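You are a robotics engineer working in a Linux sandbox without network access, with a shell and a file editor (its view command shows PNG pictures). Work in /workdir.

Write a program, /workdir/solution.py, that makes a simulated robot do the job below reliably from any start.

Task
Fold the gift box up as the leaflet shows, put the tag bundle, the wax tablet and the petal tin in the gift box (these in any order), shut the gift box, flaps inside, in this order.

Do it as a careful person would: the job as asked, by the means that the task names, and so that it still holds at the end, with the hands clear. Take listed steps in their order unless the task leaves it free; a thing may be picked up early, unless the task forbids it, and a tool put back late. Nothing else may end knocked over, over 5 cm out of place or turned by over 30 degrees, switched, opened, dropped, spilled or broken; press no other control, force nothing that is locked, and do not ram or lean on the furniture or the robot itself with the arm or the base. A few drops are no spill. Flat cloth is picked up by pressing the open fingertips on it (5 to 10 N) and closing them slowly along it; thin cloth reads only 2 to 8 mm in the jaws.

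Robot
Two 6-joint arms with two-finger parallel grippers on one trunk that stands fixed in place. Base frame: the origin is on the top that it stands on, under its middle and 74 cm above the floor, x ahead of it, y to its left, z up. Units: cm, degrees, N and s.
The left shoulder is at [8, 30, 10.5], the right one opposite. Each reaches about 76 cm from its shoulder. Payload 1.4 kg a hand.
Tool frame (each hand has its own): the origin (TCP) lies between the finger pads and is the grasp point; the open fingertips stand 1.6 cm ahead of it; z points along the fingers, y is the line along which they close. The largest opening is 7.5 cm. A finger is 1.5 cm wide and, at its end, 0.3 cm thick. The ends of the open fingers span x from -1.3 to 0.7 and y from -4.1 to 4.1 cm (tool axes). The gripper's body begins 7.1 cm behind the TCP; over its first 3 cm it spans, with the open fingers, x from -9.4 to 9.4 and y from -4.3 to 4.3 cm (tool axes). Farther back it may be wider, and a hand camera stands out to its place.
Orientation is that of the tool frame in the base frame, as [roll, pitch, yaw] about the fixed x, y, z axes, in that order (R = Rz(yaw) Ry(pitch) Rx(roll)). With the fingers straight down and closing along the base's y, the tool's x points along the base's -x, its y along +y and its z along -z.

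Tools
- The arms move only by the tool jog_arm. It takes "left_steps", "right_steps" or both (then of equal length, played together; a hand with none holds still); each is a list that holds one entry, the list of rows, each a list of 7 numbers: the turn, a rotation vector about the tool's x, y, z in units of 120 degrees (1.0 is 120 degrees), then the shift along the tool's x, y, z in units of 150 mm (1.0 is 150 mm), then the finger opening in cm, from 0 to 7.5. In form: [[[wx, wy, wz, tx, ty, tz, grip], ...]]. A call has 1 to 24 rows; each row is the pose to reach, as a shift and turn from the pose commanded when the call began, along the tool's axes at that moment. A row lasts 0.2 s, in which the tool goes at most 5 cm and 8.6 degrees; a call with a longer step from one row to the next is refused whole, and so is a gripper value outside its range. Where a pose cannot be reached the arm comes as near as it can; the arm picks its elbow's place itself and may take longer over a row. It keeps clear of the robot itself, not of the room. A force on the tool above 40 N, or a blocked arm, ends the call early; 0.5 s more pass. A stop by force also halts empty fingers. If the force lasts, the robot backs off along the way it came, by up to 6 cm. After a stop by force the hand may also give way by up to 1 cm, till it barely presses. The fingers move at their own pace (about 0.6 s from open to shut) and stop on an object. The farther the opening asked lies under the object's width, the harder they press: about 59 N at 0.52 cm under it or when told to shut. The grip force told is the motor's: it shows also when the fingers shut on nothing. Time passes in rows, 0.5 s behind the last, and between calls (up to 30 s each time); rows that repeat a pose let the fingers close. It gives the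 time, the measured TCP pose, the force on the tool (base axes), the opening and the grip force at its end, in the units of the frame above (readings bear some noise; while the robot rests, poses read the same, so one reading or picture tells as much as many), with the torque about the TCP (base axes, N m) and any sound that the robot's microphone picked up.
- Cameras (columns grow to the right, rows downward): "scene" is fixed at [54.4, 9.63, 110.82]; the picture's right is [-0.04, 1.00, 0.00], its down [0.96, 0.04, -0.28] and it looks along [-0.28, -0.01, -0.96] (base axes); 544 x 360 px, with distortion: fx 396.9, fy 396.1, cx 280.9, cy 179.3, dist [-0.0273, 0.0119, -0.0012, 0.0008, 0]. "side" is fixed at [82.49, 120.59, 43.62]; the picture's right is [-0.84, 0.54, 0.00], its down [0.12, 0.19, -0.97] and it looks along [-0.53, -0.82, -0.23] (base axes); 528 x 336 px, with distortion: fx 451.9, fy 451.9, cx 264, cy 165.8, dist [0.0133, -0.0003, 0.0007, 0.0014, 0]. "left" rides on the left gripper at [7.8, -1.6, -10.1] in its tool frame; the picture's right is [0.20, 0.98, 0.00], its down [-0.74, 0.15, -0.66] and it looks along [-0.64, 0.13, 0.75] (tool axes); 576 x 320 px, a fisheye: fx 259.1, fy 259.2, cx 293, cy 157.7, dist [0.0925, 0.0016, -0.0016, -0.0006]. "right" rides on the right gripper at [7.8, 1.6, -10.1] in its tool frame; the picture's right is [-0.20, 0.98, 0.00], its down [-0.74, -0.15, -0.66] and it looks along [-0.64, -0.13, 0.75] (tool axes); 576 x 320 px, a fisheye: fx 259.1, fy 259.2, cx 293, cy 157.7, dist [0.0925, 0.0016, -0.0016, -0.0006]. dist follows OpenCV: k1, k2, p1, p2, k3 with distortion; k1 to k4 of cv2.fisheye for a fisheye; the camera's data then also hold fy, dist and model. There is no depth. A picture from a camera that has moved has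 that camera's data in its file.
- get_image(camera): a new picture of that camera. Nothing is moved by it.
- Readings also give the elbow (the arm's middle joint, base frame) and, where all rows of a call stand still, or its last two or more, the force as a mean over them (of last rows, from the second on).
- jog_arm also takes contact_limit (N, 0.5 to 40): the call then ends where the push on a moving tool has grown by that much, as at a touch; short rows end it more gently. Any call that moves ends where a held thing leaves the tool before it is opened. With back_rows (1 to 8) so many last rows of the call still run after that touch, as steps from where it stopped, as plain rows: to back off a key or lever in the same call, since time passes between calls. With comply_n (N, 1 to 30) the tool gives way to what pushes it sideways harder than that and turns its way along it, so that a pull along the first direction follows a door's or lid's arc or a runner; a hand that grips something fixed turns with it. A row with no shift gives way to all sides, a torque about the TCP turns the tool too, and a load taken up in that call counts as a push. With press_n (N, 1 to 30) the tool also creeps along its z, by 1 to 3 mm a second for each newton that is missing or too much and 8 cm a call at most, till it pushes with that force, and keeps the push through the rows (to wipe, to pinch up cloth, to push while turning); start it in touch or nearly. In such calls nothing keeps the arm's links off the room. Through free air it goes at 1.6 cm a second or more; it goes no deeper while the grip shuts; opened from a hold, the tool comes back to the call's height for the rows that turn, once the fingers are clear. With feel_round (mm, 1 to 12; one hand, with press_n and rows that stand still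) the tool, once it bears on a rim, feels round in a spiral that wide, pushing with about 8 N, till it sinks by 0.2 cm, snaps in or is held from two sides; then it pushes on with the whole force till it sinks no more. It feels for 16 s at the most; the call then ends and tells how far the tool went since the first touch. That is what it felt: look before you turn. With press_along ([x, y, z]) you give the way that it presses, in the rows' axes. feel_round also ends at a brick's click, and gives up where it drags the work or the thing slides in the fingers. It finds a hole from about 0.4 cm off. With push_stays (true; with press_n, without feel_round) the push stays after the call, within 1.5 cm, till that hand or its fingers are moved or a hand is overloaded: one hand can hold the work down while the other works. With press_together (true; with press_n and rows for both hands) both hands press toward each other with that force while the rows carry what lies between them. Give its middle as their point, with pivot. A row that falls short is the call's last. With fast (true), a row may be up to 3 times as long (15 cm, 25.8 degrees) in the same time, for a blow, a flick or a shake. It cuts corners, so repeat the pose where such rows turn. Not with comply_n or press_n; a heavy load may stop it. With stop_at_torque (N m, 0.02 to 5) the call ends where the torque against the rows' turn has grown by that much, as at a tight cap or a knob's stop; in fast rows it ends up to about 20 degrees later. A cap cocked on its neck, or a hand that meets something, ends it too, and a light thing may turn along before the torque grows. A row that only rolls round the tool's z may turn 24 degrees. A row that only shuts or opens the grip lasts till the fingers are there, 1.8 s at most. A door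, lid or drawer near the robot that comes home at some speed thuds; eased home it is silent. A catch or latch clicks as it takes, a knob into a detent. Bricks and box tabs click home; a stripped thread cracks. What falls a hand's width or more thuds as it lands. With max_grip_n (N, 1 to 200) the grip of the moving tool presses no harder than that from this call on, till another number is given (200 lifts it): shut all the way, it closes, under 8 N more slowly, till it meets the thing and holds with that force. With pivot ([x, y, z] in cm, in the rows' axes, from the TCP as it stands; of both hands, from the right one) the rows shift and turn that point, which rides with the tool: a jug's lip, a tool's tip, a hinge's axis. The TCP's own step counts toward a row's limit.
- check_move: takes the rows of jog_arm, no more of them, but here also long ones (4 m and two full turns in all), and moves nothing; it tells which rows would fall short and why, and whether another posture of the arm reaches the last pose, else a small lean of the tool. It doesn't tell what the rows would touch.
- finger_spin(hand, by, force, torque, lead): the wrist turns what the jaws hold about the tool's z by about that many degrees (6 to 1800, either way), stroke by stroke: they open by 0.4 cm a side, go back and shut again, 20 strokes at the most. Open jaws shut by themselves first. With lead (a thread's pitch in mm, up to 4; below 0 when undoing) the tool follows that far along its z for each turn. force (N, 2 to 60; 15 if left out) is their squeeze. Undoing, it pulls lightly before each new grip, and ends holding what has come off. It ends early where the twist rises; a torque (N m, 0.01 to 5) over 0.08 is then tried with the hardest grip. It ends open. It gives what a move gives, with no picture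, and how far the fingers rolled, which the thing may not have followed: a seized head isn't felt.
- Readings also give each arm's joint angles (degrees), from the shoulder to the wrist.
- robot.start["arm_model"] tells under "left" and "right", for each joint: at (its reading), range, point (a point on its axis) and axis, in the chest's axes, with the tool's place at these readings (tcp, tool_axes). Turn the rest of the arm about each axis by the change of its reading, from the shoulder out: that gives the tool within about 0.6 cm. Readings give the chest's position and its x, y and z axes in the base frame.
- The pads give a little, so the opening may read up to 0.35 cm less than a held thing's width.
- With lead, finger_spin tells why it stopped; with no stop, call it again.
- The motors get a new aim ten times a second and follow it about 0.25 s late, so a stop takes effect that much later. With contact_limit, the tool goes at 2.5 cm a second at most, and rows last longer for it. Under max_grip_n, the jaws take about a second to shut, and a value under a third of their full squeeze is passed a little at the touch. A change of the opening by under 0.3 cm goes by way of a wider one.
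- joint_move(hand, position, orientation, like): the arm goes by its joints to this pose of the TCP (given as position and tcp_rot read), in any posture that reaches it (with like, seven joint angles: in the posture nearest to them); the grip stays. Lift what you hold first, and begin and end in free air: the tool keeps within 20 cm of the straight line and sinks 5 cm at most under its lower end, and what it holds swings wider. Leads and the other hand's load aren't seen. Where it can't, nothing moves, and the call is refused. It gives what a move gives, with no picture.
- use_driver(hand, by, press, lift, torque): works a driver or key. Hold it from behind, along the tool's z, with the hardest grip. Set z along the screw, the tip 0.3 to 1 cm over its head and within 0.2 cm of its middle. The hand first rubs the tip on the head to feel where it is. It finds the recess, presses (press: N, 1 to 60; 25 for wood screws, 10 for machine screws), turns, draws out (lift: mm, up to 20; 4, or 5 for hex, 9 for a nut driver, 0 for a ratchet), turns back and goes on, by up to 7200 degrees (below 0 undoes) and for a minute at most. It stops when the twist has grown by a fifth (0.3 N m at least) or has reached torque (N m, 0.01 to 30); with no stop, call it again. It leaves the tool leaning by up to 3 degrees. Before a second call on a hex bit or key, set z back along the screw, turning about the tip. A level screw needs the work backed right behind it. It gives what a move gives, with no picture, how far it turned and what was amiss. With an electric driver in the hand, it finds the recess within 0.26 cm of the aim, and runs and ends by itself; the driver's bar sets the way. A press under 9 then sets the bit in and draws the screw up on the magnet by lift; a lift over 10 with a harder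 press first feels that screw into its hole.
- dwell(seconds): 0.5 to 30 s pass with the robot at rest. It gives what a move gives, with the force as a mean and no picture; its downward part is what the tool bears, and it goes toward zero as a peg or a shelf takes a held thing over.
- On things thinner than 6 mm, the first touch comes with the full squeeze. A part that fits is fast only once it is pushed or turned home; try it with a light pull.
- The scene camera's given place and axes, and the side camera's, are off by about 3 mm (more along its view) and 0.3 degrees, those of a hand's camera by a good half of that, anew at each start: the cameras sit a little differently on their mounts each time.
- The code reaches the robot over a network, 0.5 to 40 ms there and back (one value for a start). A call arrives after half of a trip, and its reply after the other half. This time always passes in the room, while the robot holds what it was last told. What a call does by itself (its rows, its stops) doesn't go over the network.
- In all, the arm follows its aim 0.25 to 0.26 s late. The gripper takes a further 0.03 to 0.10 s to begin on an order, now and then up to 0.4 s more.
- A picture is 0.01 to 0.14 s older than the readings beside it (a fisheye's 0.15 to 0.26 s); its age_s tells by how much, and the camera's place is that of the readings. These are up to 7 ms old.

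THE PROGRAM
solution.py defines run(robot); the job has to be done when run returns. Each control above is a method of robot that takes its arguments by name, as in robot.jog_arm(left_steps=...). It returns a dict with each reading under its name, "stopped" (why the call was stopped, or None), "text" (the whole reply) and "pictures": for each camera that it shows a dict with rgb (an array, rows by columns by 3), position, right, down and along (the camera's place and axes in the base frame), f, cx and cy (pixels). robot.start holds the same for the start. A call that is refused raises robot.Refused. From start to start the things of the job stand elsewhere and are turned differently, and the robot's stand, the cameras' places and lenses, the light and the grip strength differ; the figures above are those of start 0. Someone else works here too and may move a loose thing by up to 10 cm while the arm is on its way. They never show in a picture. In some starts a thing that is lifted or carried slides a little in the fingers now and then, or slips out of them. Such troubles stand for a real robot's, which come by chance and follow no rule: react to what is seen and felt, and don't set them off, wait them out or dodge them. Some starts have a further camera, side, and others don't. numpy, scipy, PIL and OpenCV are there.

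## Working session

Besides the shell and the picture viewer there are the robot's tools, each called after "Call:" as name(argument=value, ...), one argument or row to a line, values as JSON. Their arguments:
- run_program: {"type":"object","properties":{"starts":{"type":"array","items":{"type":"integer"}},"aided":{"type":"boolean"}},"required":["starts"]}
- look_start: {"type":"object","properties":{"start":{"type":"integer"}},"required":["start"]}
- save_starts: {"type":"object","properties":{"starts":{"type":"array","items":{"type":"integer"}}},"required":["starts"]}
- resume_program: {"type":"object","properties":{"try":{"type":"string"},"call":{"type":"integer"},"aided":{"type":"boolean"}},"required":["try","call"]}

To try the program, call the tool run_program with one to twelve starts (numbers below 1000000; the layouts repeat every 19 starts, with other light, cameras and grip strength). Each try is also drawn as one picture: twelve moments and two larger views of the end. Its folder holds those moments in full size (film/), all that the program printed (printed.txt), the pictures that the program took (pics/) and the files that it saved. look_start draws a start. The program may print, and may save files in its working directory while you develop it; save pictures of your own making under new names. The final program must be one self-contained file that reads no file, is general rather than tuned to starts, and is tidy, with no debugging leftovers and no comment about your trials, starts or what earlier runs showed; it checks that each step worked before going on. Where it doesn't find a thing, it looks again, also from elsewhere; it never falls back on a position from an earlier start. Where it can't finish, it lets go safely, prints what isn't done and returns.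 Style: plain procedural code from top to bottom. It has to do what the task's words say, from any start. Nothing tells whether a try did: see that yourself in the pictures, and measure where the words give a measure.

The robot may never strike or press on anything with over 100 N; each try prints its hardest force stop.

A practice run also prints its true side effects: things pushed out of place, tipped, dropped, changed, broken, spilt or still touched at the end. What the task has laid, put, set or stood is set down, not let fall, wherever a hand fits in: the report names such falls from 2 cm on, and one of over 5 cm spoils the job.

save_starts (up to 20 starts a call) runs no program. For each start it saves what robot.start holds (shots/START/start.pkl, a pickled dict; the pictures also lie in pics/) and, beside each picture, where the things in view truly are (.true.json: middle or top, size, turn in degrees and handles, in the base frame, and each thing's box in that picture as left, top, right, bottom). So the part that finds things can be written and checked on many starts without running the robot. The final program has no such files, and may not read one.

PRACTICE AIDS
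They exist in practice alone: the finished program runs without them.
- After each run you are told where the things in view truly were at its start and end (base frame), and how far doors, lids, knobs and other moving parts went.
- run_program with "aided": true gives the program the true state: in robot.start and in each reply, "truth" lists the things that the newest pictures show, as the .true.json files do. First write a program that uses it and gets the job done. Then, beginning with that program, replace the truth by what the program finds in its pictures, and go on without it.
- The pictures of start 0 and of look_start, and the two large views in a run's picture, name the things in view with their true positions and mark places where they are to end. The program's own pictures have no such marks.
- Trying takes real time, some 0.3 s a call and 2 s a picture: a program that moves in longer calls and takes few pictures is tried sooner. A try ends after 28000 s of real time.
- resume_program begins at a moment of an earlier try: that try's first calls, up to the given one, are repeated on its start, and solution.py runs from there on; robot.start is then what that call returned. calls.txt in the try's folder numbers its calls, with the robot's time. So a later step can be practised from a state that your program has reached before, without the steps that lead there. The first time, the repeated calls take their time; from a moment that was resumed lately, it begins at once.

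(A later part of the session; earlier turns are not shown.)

Call:
run_program(
  starts=[73,74,75,78,79,80,82,86,87,88,89,91],
  aided=true,
)

```text
start 73: the program ran to its end; ended at 1805 s after 623 calls; force stops 0; side effects: none; picture: runs/073_start73/film.png
truly, at the start (base frame, cm): gift box middle [20.4, -13.6, 0.2], turned 107.0 degrees; tag bundle middle [17.2, -37.6, 0.8], turned 130.0 degrees; gift box inside top [20.3, -13.6, 0.3], turned 107.0 degrees; wax tablet middle [21.1, -48.4, 0.8], turned -99.0 degrees; petal tin middle [14.6, 11.0, 0.9], turned -158.0 degrees; gift box left front ear middle [32.0, -21.8, 0.2], turned to -0.0 degrees (shut 90.0, open 0.0); gift box left side middle [23.8, -24.4, 0.2], turned to 0.0 degrees (shut 90.0, open 0.0); gift box inner wall middle [33.2, -9.6, 0.2], turned to -0.0 degrees (shut 90.0, open 0.0); gift box wall top middle [30.9, -10.3, 0.2], turned to -0.0 degrees (shut 90.0, open 0.0); gift box front wall middle [28.5, -11.1, 0.2], turned to -0.0 degrees (shut 90.0, open 0.0); gift box left back ear middle [15.8, -26.8, 0.2], turned to 0.0 degrees (shut 90.0, open 0.0); gift box back wall middle [12.4, -16.1, 0.2], turned to -0.0 degrees (shut 90.0, open 0.0); gift box left lid wing middle [7.6, -28.3, 0.2], turned to 0.0 degrees (shut 90.0, open 0.0); gift box right front ear middle [25.3, -0.2, 0.2], turned to -0.0 degrees (shut 90.0, open 0.0); gift box right side middle [17.1, -2.8, 0.2], turned to 0.0 degrees (shut 90.0, open 0.0); gift box lid middle [4.8, -18.4, 0.2], turned to -0.0 degrees (shut 90.0, open 0.0)
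truly, at the end (base frame, cm): gift box middle [23.3, -9.8, 0.2], turned 1.0 degrees; tag bundle middle [26.5, -10.4, 1.1], turned -167.0 degrees; gift box inside top [23.3, -9.7, 0.3], turned 1.0 degrees; wax tablet middle [16.7, -11.6, 1.1], turned 2.0 degrees; petal tin middle [21.4, -10.6, 1.2], turned 138.0 degrees; gift box right front ear middle [29.9, -15.7, 2.3], turned to 89.5 degrees (shut 90.0, open 0.0); gift box wall top middle [23.4, -15.8, 4.5], turned to 84.7 degrees (shut 90.0, open 0.0); gift box right side middle [32.5, -9.7, 2.3], turned to 89.7 degrees (shut 90.0, open 0.0); gift box right lid wing middle [32.1, -9.2, 2.8], turned to 87.5 degrees (shut 90.0, open 0.0); gift box front wall middle [23.4, -16.1, 2.3], turned to 89.3 degrees (shut 90.0, open 0.0); gift box inner wall middle [23.4, -15.4, 2.4], turned to 94.3 degrees (shut 90.0, open 0.0); gift box lid flap middle [23.4, -15.0, 2.7], turned to 86.2 degrees (shut 90.0, open 0.0); gift box lid middle [23.3, -9.1, 4.4], turned to 93.3 degrees (shut 90.0, open 0.0); gift box left front ear middle [17.0, -15.9, 2.3], turned to 89.5 degrees (shut 90.0, open 0.0); gift box right back ear middle [30.0, -3.8, 2.3], turned to 89.3 degrees (shut 90.0, open 0.0); gift box back wall middle [23.2, -3.5, 2.3], turned to 87.0 degrees (shut 90.0, open 0.0)
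truly, parts that move: gift box left front ear turns from 90 (shut) to 0 (open) degrees: -0 at the start, -11.1 to 140.2 on the way, 89.5 at the end; gift box left side turns from 90 (shut) to 0 (open) degrees: 0 at the start, 0 to 139.7 on the way, 89.7 at the end; gift box inner wall turns from 90 (shut) to 0 (open) degrees: -0 at the start, -0 to 110.4 on the way, 94.3 at the end; gift box wall top turns from 90 (shut) to 0 (open) degrees: -0 at the start, -0 to 99 on the way, 84.7 at the end; gift box front wall turns from 90 (shut) to 0 (open) degrees: -0 at the start, -0.2 to 92 on the way, 89.3 at the end; gift box left back ear turns from 90 (shut) to 0 (open) degrees: 0 at the start, -11 to 139.8 on the way, 89.3 at the end; gift box back wall turns from 90 (shut) to 0 (open) degrees: -0 at the start, -2.4 to 90.6 on the way, 87 at the end; gift box left lid wing turns from 90 (shut) to 0 (open) degrees: 0 at the start, 0 to 142.7 on the way, 87.5 at the end
Done: the gift box is folded, packed and shut.
cpu 531 calls 623 time 1805

start 74: the program ran to its end; ended at 1619 s after 576 calls; force stops 0; side effects: none; picture: runs/073_start74/film.png
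truly, at the start (base frame, cm): gift box middle [13.5, -12.8, 0.2], turned 101.0 degrees; tag bundle middle [19.1, -42.6, 0.8], turned 123.0 degrees; gift box inside top [13.4, -12.8, 0.3], turned 101.0 degrees; wax tablet middle [14.7, -55.7, 0.8], turned -156.0 degrees; petal tin middle [16.6, 12.3, 0.9], turned -17.0 degrees; gift box left front ear middle [24.2, -22.2, 0.2], turned to -0.0 degrees (shut 90.0, open 0.0); gift box inner wall middle [26.6, -10.2, 0.2], turned to 0.0 degrees (shut 90.0, open 0.0); gift box wall top middle [24.2, -10.7, 0.2], turned to -0.0 degrees (shut 90.0, open 0.0); gift box left side middle [15.7, -23.9, 0.2], turned to 0.0 degrees (shut 90.0, open 0.0); gift box front wall middle [21.8, -11.1, 0.2], turned to -0.0 degrees (shut 90.0, open 0.0); gift box left back ear middle [7.5, -25.5, 0.2], turned to 0.0 degrees (shut 90.0, open 0.0); gift box right front ear middle [19.8, 0.0, 0.2], turned to -0.0 degrees (shut 90.0, open 0.0); gift box back wall middle [5.3, -14.4, 0.2], turned to -0.0 degrees (shut 90.0, open 0.0); gift box right side middle [11.3, -1.7, 0.2], turned to 0.0 degrees (shut 90.0, open 0.0); gift box left lid wing middle [-0.8, -26.1, 0.2], turned to 0.0 degrees (shut 90.0, open 0.0)
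truly, at the end (base frame, cm): gift box middle [23.0, -12.5, 0.2], turned -1.0 degrees; tag bundle middle [27.5, -13.9, 1.1], turned 179.0 degrees; gift box inside top [23.0, -12.3, 0.3], turned -1.0 degrees; wax tablet middle [17.7, -12.3, 1.1], turned -2.0 degrees; petal tin middle [22.7, -11.9, 1.2], turned -53.0 degrees; gift box right front ear middle [29.3, -18.6, 2.4], turned to 89.5 degrees (shut 90.0, open 0.0); gift box right lid wing middle [31.8, -12.3, 3.4], turned to 87.1 degrees (shut 90.0, open 0.0); gift box right side middle [32.2, -12.7, 2.3], turned to 88.9 degrees (shut 90.0, open 0.0); gift box wall top middle [22.8, -18.4, 4.5], turned to 85.7 degrees (shut 90.0, open 0.0); gift box lid flap middle [22.9, -17.6, 3.7], turned to 89.7 degrees (shut 90.0, open 0.0); gift box front wall middle [22.8, -18.8, 2.3], turned to 89.3 degrees (shut 90.0, open 0.0); gift box inner wall middle [22.8, -18.1, 2.4], turned to 93.3 degrees (shut 90.0, open 0.0); gift box lid middle [23.0, -11.7, 4.9], turned to 88.4 degrees (shut 90.0, open 0.0); gift box right back ear middle [29.8, -6.7, 2.3], turned to 89.2 degrees (shut 90.0, open 0.0); gift box left front ear middle [16.4, -18.3, 2.4], turned to 89.5 degrees (shut 90.0, open 0.0); gift box back wall middle [23.1, -6.1, 2.3], turned to 86.6 degrees (shut 90.0, open 0.0)
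truly, parts that move: gift box left front ear turns from 90 (shut) to 0 (open) degrees: -0 at the start, -16.7 to 140.6 on the way, 89.5 at the end; gift box inner wall turns from 90 (shut) to 0 (open) degrees: 0 at the start, -1.8 to 109.5 on the way, 93.3 at the end; gift box wall top turns from 90 (shut) to 0 (open) degrees: -0 at the start, -0 to 98.5 on the way, 85.7 at the end; gift box left side turns from 90 (shut) to 0 (open) degrees: 0 at the start, 0 to 141.9 on the way, 88.9 at the end; gift box front wall turns from 90 (shut) to 0 (open) degrees: -0 at the start, -0.2 to 91.7 on the way, 89.3 at the end; gift box left back ear turns from 90 (shut) to 0 (open) degrees: 0 at the start, -16.6 to 138.9 on the way, 89.2 at the end; gift box right front ear turns from 90 (shut) to 0 (open) degrees: -0 at the start, -22.1 to 139.8 on the way, 89.5 at the end; gift box back wall turns from 90 (shut) to 0 (open) degrees: -0 at the start, -3.2 to 90.7 on the way, 86.6 at the end
Done: the gift box is folded, packed and shut.
cpu 495 calls 576 time 1618

start 75: the program ran to its end; ended at 1607 s after 580 calls; force stops 0; side effects: none; picture: runs/073_start75/film.png
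truly, at the start (base frame, cm): gift box middle [19.2, -14.6, 0.2], turned 83.0 degrees; tag bundle middle [13.8, -47.8, 0.8], turned 23.0 degrees; gift box inside top [19.1, -14.5, 0.3], turned 83.0 degrees; wax tablet middle [26.4, -34.3, 0.8], turned -168.0 degrees; petal tin middle [23.9, 14.9, 0.9], turned 148.0 degrees; gift box left front ear middle [26.4, -26.8, 0.2], turned to -0.0 degrees (shut 90.0, open 0.0); gift box inner wall middle [32.5, -16.2, 0.2], turned to -0.0 degrees (shut 90.0, open 0.0); gift box wall top middle [30.1, -15.9, 0.2], turned to -0.0 degrees (shut 90.0, open 0.0); gift box front wall middle [27.6, -15.6, 0.2], turned to -0.0 degrees (shut 90.0, open 0.0); gift box left side middle [17.9, -25.8, 0.2], turned to 0.0 degrees (shut 90.0, open 0.0); gift box right front ear middle [29.2, -4.4, 0.2], turned to -0.0 degrees (shut 90.0, open 0.0); gift box left back ear middle [9.6, -24.7, 0.2], turned to 0.0 degrees (shut 90.0, open 0.0); gift box right side middle [20.6, -3.3, 0.2], turned to 0.0 degrees (shut 90.0, open 0.0); gift box back wall middle [10.9, -13.5, 0.2], turned to -0.0 degrees (shut 90.0, open 0.0); gift box right back ear middle [12.3, -2.3, 0.2], turned to 0.0 degrees (shut 90.0, open 0.0); gift box left lid wing middle [1.5, -22.8, 0.2], turned to 0.0 degrees (shut 90.0, open 0.0)
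truly, at the end (base frame, cm): gift box middle [23.3, -12.1, 0.2], turned -3.0 degrees; tag bundle middle [28.1, -13.6, 1.1], turned 175.0 degrees; gift box inside top [23.3, -11.9, 0.3], turned -3.0 degrees; wax tablet middle [18.1, -11.8, 1.1], turned -5.0 degrees; petal tin middle [23.5, -11.9, 1.2], turned 46.0 degrees; gift box right front ear middle [29.5, -18.3, 2.3], turned to 89.5 degrees (shut 90.0, open 0.0); gift box right lid wing middle [32.1, -12.2, 3.9], turned to 87.1 degrees (shut 90.0, open 0.0); gift box right side middle [32.5, -12.5, 2.3], turned to 89.0 degrees (shut 90.0, open 0.0); gift box wall top middle [23.0, -18.0, 4.5], turned to 87.1 degrees (shut 90.0, open 0.0); gift box lid flap middle [23.1, -17.1, 4.7], turned to 91.3 degrees (shut 90.0, open 0.0); gift box front wall middle [23.0, -18.3, 2.3], turned to 89.3 degrees (shut 90.0, open 0.0); gift box inner wall middle [23.0, -17.6, 2.4], turned to 92.0 degrees (shut 90.0, open 0.0); gift box lid middle [23.4, -11.2, 5.4], turned to 84.3 degrees (shut 90.0, open 0.0); gift box right back ear middle [30.4, -6.5, 2.3], turned to 89.2 degrees (shut 90.0, open 0.0); gift box left front ear middle [16.5, -17.7, 2.3], turned to 89.5 degrees (shut 90.0, open 0.0); gift box back wall middle [23.7, -5.7, 2.3], turned to 86.1 degrees (shut 90.0, open 0.0)
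truly, parts that move: gift box left front ear turns from 90 (shut) to 0 (open) degrees: -0 at the start, -19 to 140 on the way, 89.5 at the end; gift box inner wall turns from 90 (shut) to 0 (open) degrees: -0 at the start, -0.9 to 110.4 on the way, 92 at the end; gift box wall top turns from 90 (shut) to 0 (open) degrees: -0 at the start, -0 to 99 on the way, 87.1 at the end; gift box front wall turns from 90 (shut) to 0 (open) degrees: -0 at the start, -0.2 to 91.5 on the way, 89.3 at the end; gift box left side turns from 90 (shut) to 0 (open) degrees: 0 at the start, 0 to 142.7 on the way, 89 at the end; gift box right front ear turns from 90 (shut) to 0 (open) degrees: -0 at the start, -25.3 to 139.3 on the way, 89.5 at the end; gift box left back ear turns from 90 (shut) to 0 (open) degrees: 0 at the start, -19 to 140 on the way, 89.2 at the end; gift box right side turns from 90 (shut) to 0 (open) degrees: 0 at the start, 0 to 145 on the way, 89 at the end
Done: the gift box is folded, packed and shut.
cpu 493 calls 580 time 1607

start 78: the program ran to its end; ended at 1808 s after 626 calls; force stops 0; side effects: none; picture: runs/073_start78/film.png
truly, at the start (base frame, cm): gift box middle [16.7, 13.4, 0.2], turned 93.0 degrees; tag bundle middle [22.4, -10.7, 0.8], turned -106.0 degrees; gift box inside top [16.6, 13.4, 0.3], turned 93.0 degrees; wax tablet middle [0.9, -9.8, 0.8], turned -106.0 degrees; petal tin middle [17.5, 41.4, 0.9], turned -114.0 degrees; gift box right front ear middle [24.8, 25.1, 0.2], turned to -0.0 degrees (shut 90.0, open 0.0); gift box inner wall middle [30.1, 14.0, 0.2], turned to -0.0 degrees (shut 90.0, open 0.0); gift box wall top middle [27.6, 13.9, 0.2], turned to -0.0 degrees (shut 90.0, open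 0.0); gift box front wall middle [25.2, 13.8, 0.2], turned to -0.0 degrees (shut 90.0, open 0.0); gift box right side middle [16.2, 24.7, 0.2], turned to 0.0 degrees (shut 90.0, open 0.0); gift box left front ear middle [25.9, 2.5, 0.2], turned to -0.0 degrees (shut 90.0, open 0.0); gift box right back ear middle [7.9, 24.3, 0.2], turned to 0.0 degrees (shut 90.0, open 0.0); gift box left side middle [17.3, 2.1, 0.2], turned to 0.0 degrees (shut 90.0, open 0.0); gift box back wall middle [8.3, 13.0, 0.2], turned to -0.0 degrees (shut 90.0, open 0.0); gift box right lid wing middle [-0.3, 22.9, 0.2], turned to 0.0 degrees (shut 90.0, open 0.0); gift box left back ear middle [8.9, 1.7, 0.2], turned to 0.0 degrees (shut 90.0, open 0.0)
truly, at the end (base frame, cm): gift box middle [18.9, 11.8, 0.2], turned -164.0 degrees; tag bundle middle [14.2, 11.4, 1.1], turned -164.0 degrees; gift box inside top [19.0, 11.7, 0.3], turned -164.0 degrees; wax tablet middle [23.8, 14.4, 1.1], turned 17.0 degrees; petal tin middle [19.6, 12.0, 1.2], turned 147.0 degrees; gift box left front ear middle [23.5, 19.3, 2.3], turned to 89.5 degrees (shut 90.0, open 0.0); gift box left side middle [27.8, 14.3, 2.3], turned to 89.7 degrees (shut 90.0, open 0.0); gift box left lid wing middle [27.5, 13.8, 2.8], turned to 87.5 degrees (shut 90.0, open 0.0); gift box wall top middle [17.3, 17.6, 4.5], turned to 87.7 degrees (shut 90.0, open 0.0); gift box left back ear middle [27.0, 7.9, 2.3], turned to 89.3 degrees (shut 90.0, open 0.0); gift box front wall middle [17.2, 17.9, 2.3], turned to 89.3 degrees (shut 90.0, open 0.0); gift box lid flap middle [17.5, 16.8, 2.7], turned to 86.2 degrees (shut 90.0, open 0.0); gift box inner wall middle [17.4, 17.2, 2.4], turned to 91.3 degrees (shut 90.0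, open 0.0); gift box lid middle [19.1, 11.2, 4.4], turned to 93.2 degrees (shut 90.0, open 0.0); gift box back wall middle [20.7, 5.7, 2.3], turned to 87.0 degrees (shut 90.0, open 0.0); gift box right front ear middle [11.1, 15.8, 2.3], turned to 89.5 degrees (shut 90.0, open 0.0)
truly, parts that move: gift box right front ear turns from 90 (shut) to 0 (open) degrees: -0 at the start, -24.5 to 140.7 on the way, 89.5 at the end; gift box inner wall turns from 90 (shut) to 0 (open) degrees: -0 at the start, -1.3 to 110.3 on the way, 91.3 at the end; gift box wall top turns from 90 (shut) to 0 (open) degrees: -0 at the start, -0 to 98.7 on the way, 87.7 at the end; gift box front wall turns from 90 (shut) to 0 (open) degrees: -0 at the start, -0.2 to 91.3 on the way, 89.3 at the end; gift box right side turns from 90 (shut) to 0 (open) degrees: 0 at the start, 0 to 144.7 on the way, 89.7 at the end; gift box left front ear turns from 90 (shut) to 0 (open) degrees: -0 at the start, -18 to 140 on the way, 89.5 at the end; gift box right back ear turns from 90 (shut) to 0 (open) degrees: 0 at the start, -24.4 to 139.2 on the way, 89.3 at the end; gift box left side turns from 90 (shut) to 0 (open) degrees: 0 at the start, 0 to 142.4 on the way, 89.7 at the end
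Done: the gift box is folded, packed and shut.
cpu 540 calls 626 time 1808

start 79: the program ran to its end; ended at 1083 s after 359 calls; force stops 0; side effects: gift box on the floor; picture: runs/073_start79/film.png
truly, at the start (base frame, cm): gift box middle [22.0, 4.6, 0.2], turned 158.0 degrees; tag bundle middle [36.6, -23.2, 0.8], turned -82.0 degrees; gift box inside top [21.9, 4.4, 0.3], turned 158.0 degrees; wax tablet middle [38.6, -10.6, 0.8], turned 169.0 degrees; petal tin middle [2.1, 13.9, 0.9], turned 138.0 degrees; gift box inner wall middle [26.9, 17.0, 0.2], turned to -0.0 degrees (shut 90.0, open 0.0); gift box left lid wing middle [25.4, -14.6, 0.2], turned to 0.0 degrees (shut 90.0, open 0.0); gift box wall top middle [26.0, 14.7, 0.2], turned to -0.0 degrees (shut 90.0, open 0.0); gift box left front ear middle [35.6, 8.4, 0.2], turned to -0.0 degrees (shut 90.0, open 0.0); gift box front wall middle [25.1, 12.4, 0.2], turned to -0.0 degrees (shut 90.0, open 0.0); gift box left back ear middle [29.3, -7.3, 0.2], turned to 0.0 degrees (shut 90.0, open 0.0); gift box right front ear middle [14.7, 16.8, 0.2], turned to -0.0 degrees (shut 90.0, open 0.0); gift box lid flap middle [13.1, -17.5, 0.2], turned to 0.0 degrees (shut 90.0, open 0.0); gift box lid middle [15.9, -10.6, 0.2], turned to -0.0 degrees (shut 90.0, open 0.0); gift box left side middle [32.5, 0.4, 0.2], turned to 0.0 degrees (shut 90.0, open 0.0); gift box back wall middle [18.8, -3.2, 0.2], turned to -0.0 degrees (shut 90.0, open 0.0)
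truly, at the end (base frame, cm): gift box middle [44.8, 37.7, -73.8], turned -64.0 degrees; tag bundle middle [36.6, -23.2, 0.8], turned -82.0 degrees; wax tablet middle [38.6, -10.6, 0.8], turned 169.0 degrees; petal tin middle [2.1, 13.9, 0.9], turned 138.0 degrees
truly, parts that move: gift box inner wall turns from 90 (shut) to 0 (open) degrees: -0 at the start, -0 to 110.6 on the way, 97.6 at the end; gift box left lid wing turns from 90 (shut) to 0 (open) degrees: 0 at the start, 0 to 1 on the way, 1 at the end; gift box wall top turns from 90 (shut) to 0 (open) degrees: -0 at the start, -0 to 98.7 on the way, 82.9 at the end; gift box left front ear turns from 90 (shut) to 0 (open) degrees: -0 at the start, -18 to 140.4 on the way, 89.5 at the end; gift box front wall turns from 90 (shut) to 0 (open) degrees: -0 at the start, -0.2 to 91.6 on the way, 89.5 at the end; gift box left back ear turns from 90 (shut) to 0 (open) degrees: 0 at the start, -18 to 130.2 on the way, 62.3 at the end; gift box right front ear turns from 90 (shut) to 0 (open) degrees: -0 at the start, -7.8 to 139.9 on the way, 89.5 at the end; gift box lid flap turns from 90 (shut) to 0 (open) degrees: 0 at the start, 0 to 0.3 on the way, 0.3 at the end
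Not done: could not see what came of trying to lock the inner wall.
cpu 615 calls 359 time 1083

start 80: the program ran to its end; ended at 1784 s after 645 calls; force stops 0; side effects: none; picture: runs/073_start80/film.png
truly, at the start (base frame, cm): gift box middle [21.1, -14.9, 0.2], turned 81.0 degrees; tag bundle middle [15.3, -48.8, 0.8], turned -97.0 degrees; gift box inside top [21.0, -14.9, 0.3], turned 81.0 degrees; wax tablet middle [22.0, -31.7, 0.8], turned 79.0 degrees; petal tin middle [16.4, 4.8, 0.9], turned 156.0 degrees; gift box left front ear middle [27.8, -27.4, 0.2], turned to -0.0 degrees (shut 90.0, open 0.0); gift box inner wall middle [34.3, -17.1, 0.2], turned to -0.0 degrees (shut 90.0, open 0.0); gift box wall top middle [31.9, -16.7, 0.2], turned to -0.0 degrees (shut 90.0, open 0.0); gift box front wall middle [29.5, -16.3, 0.2], turned to -0.0 degrees (shut 90.0, open 0.0); gift box left side middle [19.3, -26.1, 0.2], turned to 0.0 degrees (shut 90.0, open 0.0); gift box right front ear middle [31.5, -5.1, 0.2], turned to -0.0 degrees (shut 90.0, open 0.0); gift box left back ear middle [11.1, -24.7, 0.2], turned to 0.0 degrees (shut 90.0, open 0.0); gift box right side middle [23.0, -3.7, 0.2], turned to 0.0 degrees (shut 90.0, open 0.0); gift box back wall middle [12.8, -13.5, 0.2], turned to -0.0 degrees (shut 90.0, open 0.0); gift box right back ear middle [14.7, -2.4, 0.2], turned to 0.0 degrees (shut 90.0, open 0.0); gift box left lid wing middle [3.1, -22.3, 0.2], turned to 0.0 degrees (shut 90.0, open 0.0)
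truly, at the end (base frame, cm): gift box middle [23.2, -12.0, 0.2], turned 1.0 degrees; tag bundle middle [28.4, -13.1, 1.1], turned 0.0 degrees; gift box inside top [23.2, -11.9, 0.3], turned 1.0 degrees; wax tablet middle [18.8, -13.5, 1.1], turned -179.0 degrees; petal tin middle [23.8, -11.6, 1.9], turned 19.0 degrees; gift box right front ear middle [29.7, -17.9, 2.3], turned to 89.5 degrees (shut 90.0, open 0.0); gift box right lid wing middle [32.0, -11.6, 3.7], turned to 87.1 degrees (shut 90.0, open 0.0); gift box wall top middle [23.3, -18.0, 4.5], turned to 86.0 degrees (shut 90.0, open 0.0); gift box lid flap middle [23.3, -17.1, 4.3], turned to 90.8 degrees (shut 90.0, open 0.0); gift box right side middle [32.4, -11.9, 2.3], turned to 89.0 degrees (shut 90.0, open 0.0); gift box front wall middle [23.3, -18.3, 2.3], turned to 89.3 degrees (shut 90.0, open 0.0); gift box inner wall middle [23.3, -17.6, 2.4], turned to 93.0 degrees (shut 90.0, open 0.0); gift box lid middle [23.2, -11.2, 5.2], turned to 86.0 degrees (shut 90.0, open 0.0); gift box right back ear middle [29.9, -6.0, 2.3], turned to 89.2 degrees (shut 90.0, open 0.0); gift box left front ear middle [16.8, -18.0, 2.3], turned to 89.5 degrees (shut 90.0, open 0.0); gift box back wall middle [23.1, -5.6, 2.3], turned to 86.3 degrees (shut 90.0, open 0.0)
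truly, parts that move: gift box left front ear turns from 90 (shut) to 0 (open) degrees: -0 at the start, -12.1 to 140.1 on the way, 89.5 at the end; gift box inner wall turns from 90 (shut) to 0 (open) degrees: -0 at the start, -1.7 to 110.9 on the way, 93 at the end; gift box wall top turns from 90 (shut) to 0 (open) degrees: -0 at the start, -0 to 98.7 on the way, 86 at the end; gift box front wall turns from 90 (shut) to 0 (open) degrees: -0 at the start, -0.2 to 93.9 on the way, 89.3 at the end; gift box left side turns from 90 (shut) to 0 (open) degrees: 0 at the start, 0 to 140.2 on the way, 89 at the end; gift box right front ear turns from 90 (shut) to 0 (open) degrees: -0 at the start, -12.7 to 140.3 on the way, 89.5 at the end; gift box left back ear turns from 90 (shut) to 0 (open) degrees: 0 at the start, -12.1 to 139.4 on the way, 89.2 at the end; gift box right side turns from 90 (shut) to 0 (open) degrees: 0 at the start, 0 to 140.5 on the way, 89 at the end
Done: the gift box is folded, packed and shut.
cpu 615 calls 645 time 1784

start 82: the program ran to its end; ended at 1613 s after 556 calls; force stops 0; side effects: none; picture: runs/073_start82/film.png
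truly, at the start (base frame, cm): gift box middle [18.5, -9.0, 0.2], turned 89.0 degrees; tag bundle middle [24.5, -36.4, 0.8], turned -45.0 degrees; gift box inside top [18.3, -9.0, 0.3], turned 89.0 degrees; wax tablet middle [17.9, -48.0, 0.8], turned -111.0 degrees; petal tin middle [17.5, 13.9, 0.9], turned -156.0 degrees; gift box left front ear middle [26.8, -20.5, 0.2], turned to -0.0 degrees (shut 90.0, open 0.0); gift box inner wall middle [31.8, -9.3, 0.2], turned to -0.0 degrees (shut 90.0, open 0.0); gift box wall top middle [29.4, -9.3, 0.2], turned to -0.0 degrees (shut 90.0, open 0.0); gift box left side middle [18.2, -20.3, 0.2], turned to 0.0 degrees (shut 90.0, open 0.0); gift box front wall middle [26.9, -9.2, 0.2], turned to -0.0 degrees (shut 90.0, open 0.0); gift box right front ear middle [27.3, 2.1, 0.2], turned to -0.0 degrees (shut 90.0, open 0.0); gift box left back ear middle [9.8, -20.1, 0.2], turned to 0.0 degrees (shut 90.0, open 0.0); gift box right side middle [18.7, 2.3, 0.2], turned to 0.0 degrees (shut 90.0, open 0.0); gift box back wall middle [10.0, -8.8, 0.2], turned to -0.0 degrees (shut 90.0, open 0.0); gift box left lid wing middle [1.6, -18.9, 0.2], turned to 0.0 degrees (shut 90.0, open 0.0); gift box right back ear middle [10.4, 2.5, 0.2], turned to 0.0 degrees (shut 90.0, open 0.0)
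truly, at the end (base frame, cm): gift box middle [23.4, -10.5, 0.2], turned 0.0 degrees; tag bundle middle [28.1, -11.9, 1.1], turned 0.0 degrees; gift box inside top [23.4, -10.4, 0.3], turned 0.0 degrees; wax tablet middle [18.0, -10.4, 1.1], turned 0.0 degrees; petal tin middle [22.9, -10.4, 1.2], turned 98.0 degrees; gift box right front ear middle [29.8, -16.5, 2.3], turned to 89.5 degrees (shut 90.0, open 0.0); gift box wall top middle [23.3, -16.5, 4.5], turned to 87.8 degrees (shut 90.0, open 0.0); gift box right lid wing middle [32.1, -10.2, 3.8], turned to 87.1 degrees (shut 90.0, open 0.0); gift box lid flap middle [23.3, -15.6, 4.5], turned to 91.1 degrees (shut 90.0, open 0.0); gift box right side middle [32.5, -10.6, 2.3], turned to 89.0 degrees (shut 90.0, open 0.0); gift box front wall middle [23.3, -16.8, 2.3], turned to 89.3 degrees (shut 90.0, open 0.0); gift box inner wall middle [23.3, -16.1, 2.4], turned to 91.2 degrees (shut 90.0, open 0.0); gift box lid middle [23.4, -9.7, 5.3], turned to 85.1 degrees (shut 90.0, open 0.0); gift box left front ear middle [16.9, -16.5, 2.3], turned to 89.5 degrees (shut 90.0, open 0.0); gift box right back ear middle [30.1, -4.6, 2.3], turned to 89.2 degrees (shut 90.0, open 0.0); gift box back wall middle [23.4, -4.1, 2.3], turned to 86.2 degrees (shut 90.0, open 0.0)
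truly, parts that move: gift box left front ear turns from 90 (shut) to 0 (open) degrees: -0 at the start, -13.3 to 140.2 on the way, 89.5 at the end; gift box inner wall turns from 90 (shut) to 0 (open) degrees: -0 at the start, -1.5 to 110.8 on the way, 91.2 at the end; gift box wall top turns from 90 (shut) to 0 (open) degrees: -0 at the start, -0 to 98.8 on the way, 87.8 at the end; gift box left side turns from 90 (shut) to 0 (open) degrees: 0 at the start, 0 to 140.7 on the way, 89 at the end; gift box front wall turns from 90 (shut) to 0 (open) degrees: -0 at the start, -0.4 to 93 on the way, 89.3 at the end; gift box right front ear turns from 90 (shut) to 0 (open) degrees: -0 at the start, -13.1 to 139.8 on the way, 89.5 at the end; gift box left back ear turns from 90 (shut) to 0 (open) degrees: 0 at the start, -13.3 to 139.4 on the way, 89.2 at the end; gift box right side turns from 90 (shut) to 0 (open) degrees: 0 at the start, 0 to 140.6 on the way, 89 at the end
Done: the gift box is folded, packed and shut.
cpu 453 calls 556 time 1612

start 86: the program ran to its end; ended at 1742 s after 614 calls; force stops 0; side effects: none; picture: runs/073_start86/film.png
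truly, at the start (base frame, cm): gift box middle [18.2, -4.7, 0.2], turned 71.0 degrees; tag bundle middle [12.7, -56.0, 0.8], turned 37.0 degrees; gift box inside top [18.1, -4.7, 0.3], turned 71.0 degrees; wax tablet middle [1.8, -46.6, 0.8], turned 150.0 degrees; petal tin middle [21.9, 14.7, 0.9], turned -68.0 degrees; gift box left front ear middle [22.7, -18.2, 0.2], turned to -0.0 degrees (shut 90.0, open 0.0); gift box inner wall middle [30.8, -9.1, 0.2], turned to -0.0 degrees (shut 90.0, open 0.0); gift box wall top middle [28.5, -8.3, 0.2], turned to -0.0 degrees (shut 90.0, open 0.0); gift box front wall middle [26.2, -7.5, 0.2], turned to -0.0 degrees (shut 90.0, open 0.0); gift box right front ear middle [30.1, 3.1, 0.2], turned to -0.0 degrees (shut 90.0, open 0.0); gift box left side middle [14.5, -15.4, 0.2], turned to 0.0 degrees (shut 90.0, open 0.0); gift box right side middle [22.0, 6.0, 0.2], turned to 0.0 degrees (shut 90.0, open 0.0); gift box right back ear middle [14.0, 8.7, 0.2], turned to 0.0 degrees (shut 90.0, open 0.0); gift box left back ear middle [6.6, -12.6, 0.2], turned to 0.0 degrees (shut 90.0, open 0.0); gift box right lid wing middle [5.9, 10.4, 0.2], turned to 0.0 degrees (shut 90.0, open 0.0); gift box back wall middle [10.3, -2.0, 0.2], turned to -0.0 degrees (shut 90.0, open 0.0)
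truly, at the end (base frame, cm): gift box middle [23.1, -10.3, 0.2], turned 1.0 degrees; tag bundle middle [27.7, -11.2, 1.1], turned -180.0 degrees; gift box inside top [23.1, -10.1, 0.3], turned 1.0 degrees; petal tin middle [23.0, -9.2, 1.9], turned -90.0 degrees; gift box right front ear middle [29.6, -16.2, 2.3], turned to 89.5 degrees (shut 90.0, open 0.0); gift box wall top middle [23.1, -16.3, 4.5], turned to 83.6 degrees (shut 90.0, open 0.0); gift box right lid wing middle [31.8, -9.8, 3.0], turned to 87.4 degrees (shut 90.0, open 0.0); gift box right side middle [32.2, -10.2, 2.3], turned to 89.7 degrees (shut 90.0, open 0.0); gift box front wall middle [23.1, -16.6, 2.3], turned to 89.3 degrees (shut 90.0, open 0.0); gift box lid flap middle [23.1, -15.4, 2.9], turned to 87.2 degrees (shut 90.0, open 0.0); gift box inner wall middle [23.1, -15.9, 2.4], turned to 95.4 degrees (shut 90.0, open 0.0); gift box lid middle [23.0, -9.6, 4.6], turned to 92.0 degrees (shut 90.0, open 0.0); gift box left front ear middle [16.7, -16.3, 2.3], turned to 89.5 degrees (shut 90.0, open 0.0); gift box right back ear middle [29.7, -4.3, 2.3], turned to 89.3 degrees (shut 90.0, open 0.0); gift box back wall middle [23.0, -3.9, 2.3], turned to 86.9 degrees (shut 90.0, open 0.0); gift box left lid wing middle [14.3, -10.0, 3.0], turned to 87.4 degrees (shut 90.0, open 0.0)
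truly, parts that move: gift box left front ear turns from 90 (shut) to 0 (open) degrees: -0 at the start, -9.3 to 140 on the way, 89.5 at the end; gift box inner wall turns from 90 (shut) to 0 (open) degrees: -0 at the start, -0.7 to 110.4 on the way, 95.4 at the end; gift box wall top turns from 90 (shut) to 0 (open) degrees: -0 at the start, -0 to 98.7 on the way, 83.6 at the end; gift box front wall turns from 90 (shut) to 0 (open) degrees: -0 at the start, -0.3 to 92.4 on the way, 89.3 at the end; gift box right front ear turns from 90 (shut) to 0 (open) degrees: -0 at the start, -12.2 to 139.6 on the way, 89.5 at the end; gift box left side turns from 90 (shut) to 0 (open) degrees: 0 at the start, 0 to 138.8 on the way, 89.7 at the end; gift box right side turns from 90 (shut) to 0 (open) degrees: 0 at the start, 0 to 140.2 on the way, 89.7 at the end; gift box right back ear turns from 90 (shut) to 0 (open) degrees: 0 at the start, -12.2 to 140.4 on the way, 89.3 at the end
Done: the gift box is folded, packed and shut.
cpu 633 calls 614 time 1742

start 87: the program ran to its end; ended at 1787 s after 624 calls; force stops 0; side effects: none; picture: runs/073_start87/film.png
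truly, at the start (base frame, cm): gift box middle [20.6, 9.5, 0.2], turned 82.0 degrees; tag bundle middle [14.6, -21.1, 0.8], turned -28.0 degrees; gift box inside top [20.5, 9.5, 0.3], turned 82.0 degrees; wax tablet middle [24.2, -16.4, 0.8], turned 177.0 degrees; petal tin middle [22.1, 30.1, 0.9], turned -129.0 degrees; gift box right front ear middle [30.7, 19.5, 0.2], turned to -0.0 degrees (shut 90.0, open 0.0); gift box right side middle [22.2, 20.7, 0.2], turned to 0.0 degrees (shut 90.0, open 0.0); gift box inner wall middle [33.9, 7.7, 0.2], turned to -0.0 degrees (shut 90.0, open 0.0); gift box wall top middle [31.4, 8.0, 0.2], turned to -0.0 degrees (shut 90.0, open 0.0); gift box front wall middle [29.0, 8.3, 0.2], turned to -0.0 degrees (shut 90.0, open 0.0); gift box right back ear middle [13.9, 21.8, 0.2], turned to 0.0 degrees (shut 90.0, open 0.0); gift box left front ear middle [27.7, -2.9, 0.2], turned to -0.0 degrees (shut 90.0, open 0.0); gift box back wall middle [12.3, 10.6, 0.2], turned to -0.0 degrees (shut 90.0, open 0.0); gift box left side middle [19.1, -1.7, 0.2], turned to 0.0 degrees (shut 90.0, open 0.0); gift box right lid wing middle [5.6, 21.9, 0.2], turned to 0.0 degrees (shut 90.0, open 0.0); gift box lid middle [4.4, 11.7, 0.2], turned to -0.0 degrees (shut 90.0, open 0.0)
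truly, at the end (base frame, cm): gift box middle [22.9, 12.1, 0.2], turned 180.0 degrees; tag bundle middle [18.4, 12.5, 1.1], turned -180.0 degrees; gift box inside top [22.9, 12.0, 0.3], turned 180.0 degrees; wax tablet middle [28.2, 13.6, 1.1], turned 2.0 degrees; petal tin middle [23.2, 12.0, 1.2], turned 94.0 degrees; gift box left front ear middle [29.3, 18.1, 2.3], turned to 89.5 degrees (shut 90.0, open 0.0); gift box wall top middle [22.9, 18.1, 4.5], turned to 84.8 degrees (shut 90.0, open 0.0); gift box left lid wing middle [31.6, 11.7, 3.0], turned to 87.4 degrees (shut 90.0, open 0.0); gift box left side middle [32.0, 12.1, 2.3], turned to 89.5 degrees (shut 90.0, open 0.0); gift box front wall middle [22.9, 18.4, 2.3], turned to 89.3 degrees (shut 90.0, open 0.0); gift box lid flap middle [22.9, 17.3, 2.9], turned to 87.0 degrees (shut 90.0, open 0.0); gift box inner wall middle [22.9, 17.7, 2.4], turned to 94.2 degrees (shut 90.0, open 0.0); gift box lid middle [22.9, 11.4, 4.5], turned to 92.3 degrees (shut 90.0, open 0.0); gift box left back ear middle [29.6, 6.2, 2.3], turned to 89.3 degrees (shut 90.0, open 0.0); gift box right front ear middle [16.4, 18.1, 2.3], turned to 89.5 degrees (shut 90.0, open 0.0); gift box back wall middle [22.8, 5.8, 2.3], turned to 86.9 degrees (shut 90.0, open 0.0)
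truly, parts that move: gift box right front ear turns from 90 (shut) to 0 (open) degrees: -0 at the start, -12.8 to 139.9 on the way, 89.5 at the end; gift box right side turns from 90 (shut) to 0 (open) degrees: 0 at the start, 0 to 140.5 on the way, 89.5 at the end; gift box inner wall turns from 90 (shut) to 0 (open) degrees: -0 at the start, -1.7 to 109.4 on the way, 94.2 at the end; gift box wall top turns from 90 (shut) to 0 (open) degrees: -0 at the start, -0 to 99.1 on the way, 84.8 at the end; gift box front wall turns from 90 (shut) to 0 (open) degrees: -0 at the start, -0.1 to 92.9 on the way, 89.3 at the end; gift box right back ear turns from 90 (shut) to 0 (open) degrees: 0 at the start, -12.8 to 139.8 on the way, 89.3 at the end; gift box left front ear turns from 90 (shut) to 0 (open) degrees: -0 at the start, -8.3 to 139.7 on the way, 89.5 at the end; gift box back wall turns from 90 (shut) to 0 (open) degrees: -0 at the start, -2 to 90.7 on the way, 86.9 at the end
Done: the gift box is folded, packed and shut.
cpu 527 calls 624 time 1787

start 88: the program ran to its end; ended at 1692 s after 577 calls; force stops 0; side effects: none; picture: runs/073_start88/film.png
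truly, at the start (base frame, cm): gift box middle [24.0, 2.7, 0.2], turned 124.0 degrees; tag bundle middle [46.6, -12.0, 0.8], turned -105.0 degrees; gift box inside top [23.8, 2.6, 0.3], turned 124.0 degrees; wax tablet middle [34.7, -14.6, 0.8], turned -45.0 degrees; petal tin middle [-0.7, 21.2, 0.9], turned 75.0 degrees; gift box right front ear middle [24.9, 16.9, 0.2], turned to -0.0 degrees (shut 90.0, open 0.0); gift box inner wall middle [35.1, 10.1, 0.2], turned to -0.0 degrees (shut 90.0, open 0.0); gift box wall top middle [33.1, 8.7, 0.2], turned to -0.0 degrees (shut 90.0, open 0.0); gift box front wall middle [31.0, 7.4, 0.2], turned to -0.0 degrees (shut 90.0, open 0.0); gift box left back ear middle [23.3, -11.3, 0.2], turned to 0.0 degrees (shut 90.0, open 0.0); gift box left side middle [30.2, -6.7, 0.2], turned to 0.0 degrees (shut 90.0, open 0.0); gift box left front ear middle [37.4, -1.9, 0.2], turned to -0.0 degrees (shut 90.0, open 0.0); gift box left lid wing middle [15.8, -15.0, 0.2], turned to 0.0 degrees (shut 90.0, open 0.0); gift box right side middle [17.7, 12.1, 0.2], turned to 0.0 degrees (shut 90.0, open 0.0); gift box back wall middle [17.0, -1.9, 0.2], turned to -0.0 degrees (shut 90.0, open 0.0); gift box right back ear middle [10.8, 7.5, 0.2], turned to 0.0 degrees (shut 90.0, open 0.0)
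truly, at the end (base frame, cm): gift box middle [23.7, -12.5, 0.2], turned -1.0 degrees; tag bundle middle [28.4, -13.1, 1.1], turned -1.0 degrees; gift box inside top [23.7, -12.3, 0.3], turned -1.0 degrees; wax tablet middle [18.3, -12.6, 1.1], turned -2.0 degrees; petal tin middle [23.2, -12.5, 1.2], turned 125.0 degrees; gift box right front ear middle [30.0, -18.5, 2.3], turned to 89.5 degrees (shut 90.0, open 0.0); gift box right side middle [32.8, -12.6, 2.3], turned to 89.7 degrees (shut 90.0, open 0.0); gift box right lid wing middle [32.5, -12.2, 3.0], turned to 87.5 degrees (shut 90.0, open 0.0); gift box wall top middle [23.6, -18.4, 4.5], turned to 84.3 degrees (shut 90.0, open 0.0); gift box front wall middle [23.6, -18.8, 2.3], turned to 89.3 degrees (shut 90.0, open 0.0); gift box lid flap middle [23.6, -17.6, 2.9], turned to 87.0 degrees (shut 90.0, open 0.0); gift box inner wall middle [23.6, -18.1, 2.4], turned to 94.7 degrees (shut 90.0, open 0.0); gift box lid middle [23.7, -11.8, 4.5], turned to 92.3 degrees (shut 90.0, open 0.0); gift box right back ear middle [30.5, -6.6, 2.3], turned to 89.3 degrees (shut 90.0, open 0.0); gift box left front ear middle [17.1, -18.3, 2.3], turned to 89.5 degrees (shut 90.0, open 0.0); gift box back wall middle [23.8, -6.1, 2.3], turned to 86.9 degrees (shut 90.0, open 0.0)
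truly, parts that move: gift box right front ear turns from 90 (shut) to 0 (open) degrees: -0 at the start, -10.9 to 139.9 on the way, 89.5 at the end; gift box inner wall turns from 90 (shut) to 0 (open) degrees: -0 at the start, -0.9 to 111.1 on the way, 94.7 at the end; gift box wall top turns from 90 (shut) to 0 (open) degrees: -0 at the start, -0 to 98.7 on the way, 84.3 at the end; gift box front wall turns from 90 (shut) to 0 (open) degrees: -0 at the start, -0.3 to 91.4 on the way, 89.3 at the end; gift box left back ear turns from 90 (shut) to 0 (open) degrees: 0 at the start, -27.9 to 137.6 on the way, 89.3 at the end; gift box left side turns from 90 (shut) to 0 (open) degrees: 0 at the start, 0 to 146.4 on the way, 89.7 at the end; gift box left front ear turns from 90 (shut) to 0 (open) degrees: -0 at the start, -27.9 to 139 on the way, 89.5 at the end; gift box left lid wing turns from 90 (shut) to 0 (open) degrees: 0 at the start, 0 to 144 on the way, 87.5 at the end
Done: the gift box is folded, packed and shut.
cpu 574 calls 577 time 1692

start 89: the program ran to its end; ended at 1606 s after 550 calls; force stops 0; side effects: none; picture: runs/073_start89/film.png
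truly, at the start (base frame, cm): gift box middle [15.8, -12.0, 0.2], turned 86.0 degrees; tag bundle middle [6.2, -45.0, 0.8], turned -109.0 degrees; gift box inside top [15.6, -11.9, 0.3], turned 86.0 degrees; wax tablet middle [19.0, -43.2, 0.8], turned -172.0 degrees; petal tin middle [21.8, 8.9, 0.9], turned -160.0 degrees; gift box left front ear middle [23.5, -23.9, 0.2], turned to -0.0 degrees (shut 90.0, open 0.0); gift box inner wall middle [29.1, -13.0, 0.2], turned to -0.0 degrees (shut 90.0, open 0.0); gift box wall top middle [26.6, -12.8, 0.2], turned to -0.0 degrees (shut 90.0, open 0.0); gift box front wall middle [24.2, -12.6, 0.2], turned to -0.0 degrees (shut 90.0, open 0.0); gift box left side middle [14.9, -23.2, 0.2], turned to 0.0 degrees (shut 90.0, open 0.0); gift box right front ear middle [25.2, -1.4, 0.2], turned to -0.0 degrees (shut 90.0, open 0.0); gift box left back ear middle [6.6, -22.6, 0.2], turned to 0.0 degrees (shut 90.0, open 0.0); gift box right side middle [16.6, -0.7, 0.2], turned to 0.0 degrees (shut 90.0, open 0.0); gift box back wall middle [7.4, -11.3, 0.2], turned to -0.0 degrees (shut 90.0, open 0.0); gift box left lid wing middle [-1.6, -20.9, 0.2], turned to 0.0 degrees (shut 90.0, open 0.0); gift box right back ear middle [8.3, -0.1, 0.2], turned to 0.0 degrees (shut 90.0, open 0.0)
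truly, at the end (base frame, cm): gift box middle [21.4, 4.8, 0.2], turned -149.0 degrees; tag bundle middle [17.0, 3.4, 1.1], turned -150.0 degrees; gift box inside top [21.5, 4.7, 0.3], turned -149.0 degrees; wax tablet middle [25.7, 8.6, 1.1], turned -149.0 degrees; petal tin middle [22.4, 5.8, 1.2], turned -156.0 degrees; gift box left side middle [29.3, 9.5, 2.3], turned to 89.5 degrees (shut 90.0, open 0.0); gift box left lid wing middle [29.2, 8.9, 3.0], turned to 87.4 degrees (shut 90.0, open 0.0); gift box left front ear middle [24.0, 13.2, 2.3], turned to 89.5 degrees (shut 90.0, open 0.0); gift box wall top middle [18.4, 9.9, 4.5], turned to 88.1 degrees (shut 90.0, open 0.0); gift box left back ear middle [30.3, 3.1, 2.3], turned to 89.3 degrees (shut 90.0, open 0.0); gift box lid flap middle [18.8, 9.2, 2.9], turned to 87.2 degrees (shut 90.0, open 0.0); gift box front wall middle [18.2, 10.2, 2.3], turned to 89.3 degrees (shut 90.0, open 0.0); gift box inner wall middle [18.6, 9.6, 2.4], turned to 90.9 degrees (shut 90.0, open 0.0); gift box lid middle [21.8, 4.2, 4.6], turned to 92.1 degrees (shut 90.0, open 0.0); gift box back wall middle [24.7, -0.7, 2.3], turned to 86.9 degrees (shut 90.0, open 0.0); gift box right back ear middle [18.7, -3.7, 2.3], turned to 89.3 degrees (shut 90.0, open 0.0)
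truly, parts that move: gift box left front ear turns from 90 (shut) to 0 (open) degrees: -0 at the start, -7.4 to 140.1 on the way, 89.5 at the end; gift box inner wall turns from 90 (shut) to 0 (open) degrees: -0 at the start, -1.4 to 110.7 on the way, 90.9 at the end; gift box wall top turns from 90 (shut) to 0 (open) degrees: -0 at the start, -0 to 98.7 on the way, 88.1 at the end; gift box front wall turns from 90 (shut) to 0 (open) degrees: -0 at the start, -0.2 to 93.1 on the way, 89.3 at the end; gift box left side turns from 90 (shut) to 0 (open) degrees: 0 at the start, 0 to 137.9 on the way, 89.5 at the end; gift box right front ear turns from 90 (shut) to 0 (open) degrees: -0 at the start, -12.3 to 140 on the way, 89.5 at the end; gift box left back ear turns from 90 (shut) to 0 (open) degrees: 0 at the start, -7.3 to 140.5 on the way, 89.3 at the end; gift box right side turns from 90 (shut) to 0 (open) degrees: 0 at the start, 0 to 140.2 on the way, 89.5 at the end
Done: the gift box is folded, packed and shut.
cpu 463 calls 550 time 1606

start 91: the program ran to its end; ended at 1604 s after 537 calls; force stops 0; side effects: none; picture: runs/073_start91/film.png
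truly, at the start (base frame, cm): gift box middle [21.9, 13.4, 0.2], turned 89.0 degrees; tag bundle middle [21.4, -16.5, 0.8], turned 172.0 degrees; gift box inside top [21.7, 13.4, 0.3], turned 89.0 degrees; wax tablet middle [12.3, -13.4, 0.8], turned 111.0 degrees; petal tin middle [10.9, 45.0, 0.9], turned -37.0 degrees; gift box right front ear middle [30.8, 24.5, 0.2], turned to -0.0 degrees (shut 90.0, open 0.0); gift box inner wall middle [35.2, 13.1, 0.2], turned to -0.0 degrees (shut 90.0, open 0.0); gift box wall top middle [32.8, 13.1, 0.2], turned to -0.0 degrees (shut 90.0, open 0.0); gift box right side middle [22.1, 24.7, 0.2], turned to 0.0 degrees (shut 90.0, open 0.0); gift box front wall middle [30.3, 13.2, 0.2], turned to -0.0 degrees (shut 90.0, open 0.0); gift box right back ear middle [13.8, 24.9, 0.2], turned to 0.0 degrees (shut 90.0, open 0.0); gift box left front ear middle [30.2, 1.9, 0.2], turned to -0.0 degrees (shut 90.0, open 0.0); gift box back wall middle [13.4, 13.6, 0.2], turned to -0.0 degrees (shut 90.0, open 0.0); gift box left side middle [21.6, 2.1, 0.2], turned to 0.0 degrees (shut 90.0, open 0.0); gift box right lid wing middle [5.5, 24.0, 0.2], turned to 0.0 degrees (shut 90.0, open 0.0); gift box lid middle [5.5, 13.8, 0.2], turned to -0.0 degrees (shut 90.0, open 0.0)
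truly, at the end (base frame, cm): gift box middle [22.9, -6.7, 0.2], turned 12.0 degrees; tag bundle middle [27.5, -6.8, 1.1], turned -169.0 degrees; gift box inside top [22.8, -6.5, 0.3], turned 12.0 degrees; petal tin middle [22.5, -6.0, 1.2], turned -16.0 degrees; gift box right front ear middle [30.4, -11.1, 2.3], turned to 89.5 degrees (shut 90.0, open 0.0); gift box wall top middle [24.1, -12.5, 4.5], turned to 88.2 degrees (shut 90.0, open 0.0); gift box lid flap middle [23.9, -11.6, 4.1], turned to 90.5 degrees (shut 90.0, open 0.0); gift box front wall middle [24.2, -12.8, 2.3], turned to 89.3 degrees (shut 90.0, open 0.0); gift box inner wall middle [24.0, -12.1, 2.4], turned to 90.8 degrees (shut 90.0, open 0.0); gift box right lid wing middle [31.4, -4.4, 3.6], turned to 87.1 degrees (shut 90.0, open 0.0); gift box right side middle [31.8, -4.7, 2.3], turned to 89.0 degrees (shut 90.0, open 0.0); gift box left front ear middle [17.8, -13.8, 2.3], turned to 89.5 degrees (shut 90.0, open 0.0); gift box lid middle [22.7, -5.9, 5.1], turned to 86.8 degrees (shut 90.0, open 0.0); gift box right back ear middle [28.2, 0.6, 2.3], turned to 89.2 degrees (shut 90.0, open 0.0); gift box left lid wing middle [14.2, -8.2, 3.6], turned to 87.1 degrees (shut 90.0, open 0.0); gift box left side middle [13.9, -8.6, 2.3], turned to 89.0 degrees (shut 90.0, open 0.0)
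truly, parts that move: gift box right front ear turns from 90 (shut) to 0 (open) degrees: -0 at the start, -16.3 to 140.8 on the way, 89.5 at the end; gift box inner wall turns from 90 (shut) to 0 (open) degrees: -0 at the start, -2.2 to 110.7 on the way, 90.8 at the end; gift box wall top turns from 90 (shut) to 0 (open) degrees: -0 at the start, -0 to 98.8 on the way, 88.2 at the end; gift box right side turns from 90 (shut) to 0 (open) degrees: 0 at the start, 0 to 141.8 on the way, 89 at the end; gift box front wall turns from 90 (shut) to 0 (open) degrees: -0 at the start, -0.3 to 94.6 on the way, 89.3 at the end; gift box right back ear turns from 90 (shut) to 0 (open) degrees: 0 at the start, -16.2 to 139.4 on the way, 89.2 at the end; gift box left front ear turns from 90 (shut) to 0 (open) degrees: -0 at the start, -13.6 to 140 on the way, 89.5 at the end; gift box back wall turns from 90 (shut) to 0 (open) degrees: -0 at the start, -1.9 to 90.6 on the way, 86.4 at the end
Done: the gift box is folded, packed and shut.
cpu 564 calls 537 time 1604
```

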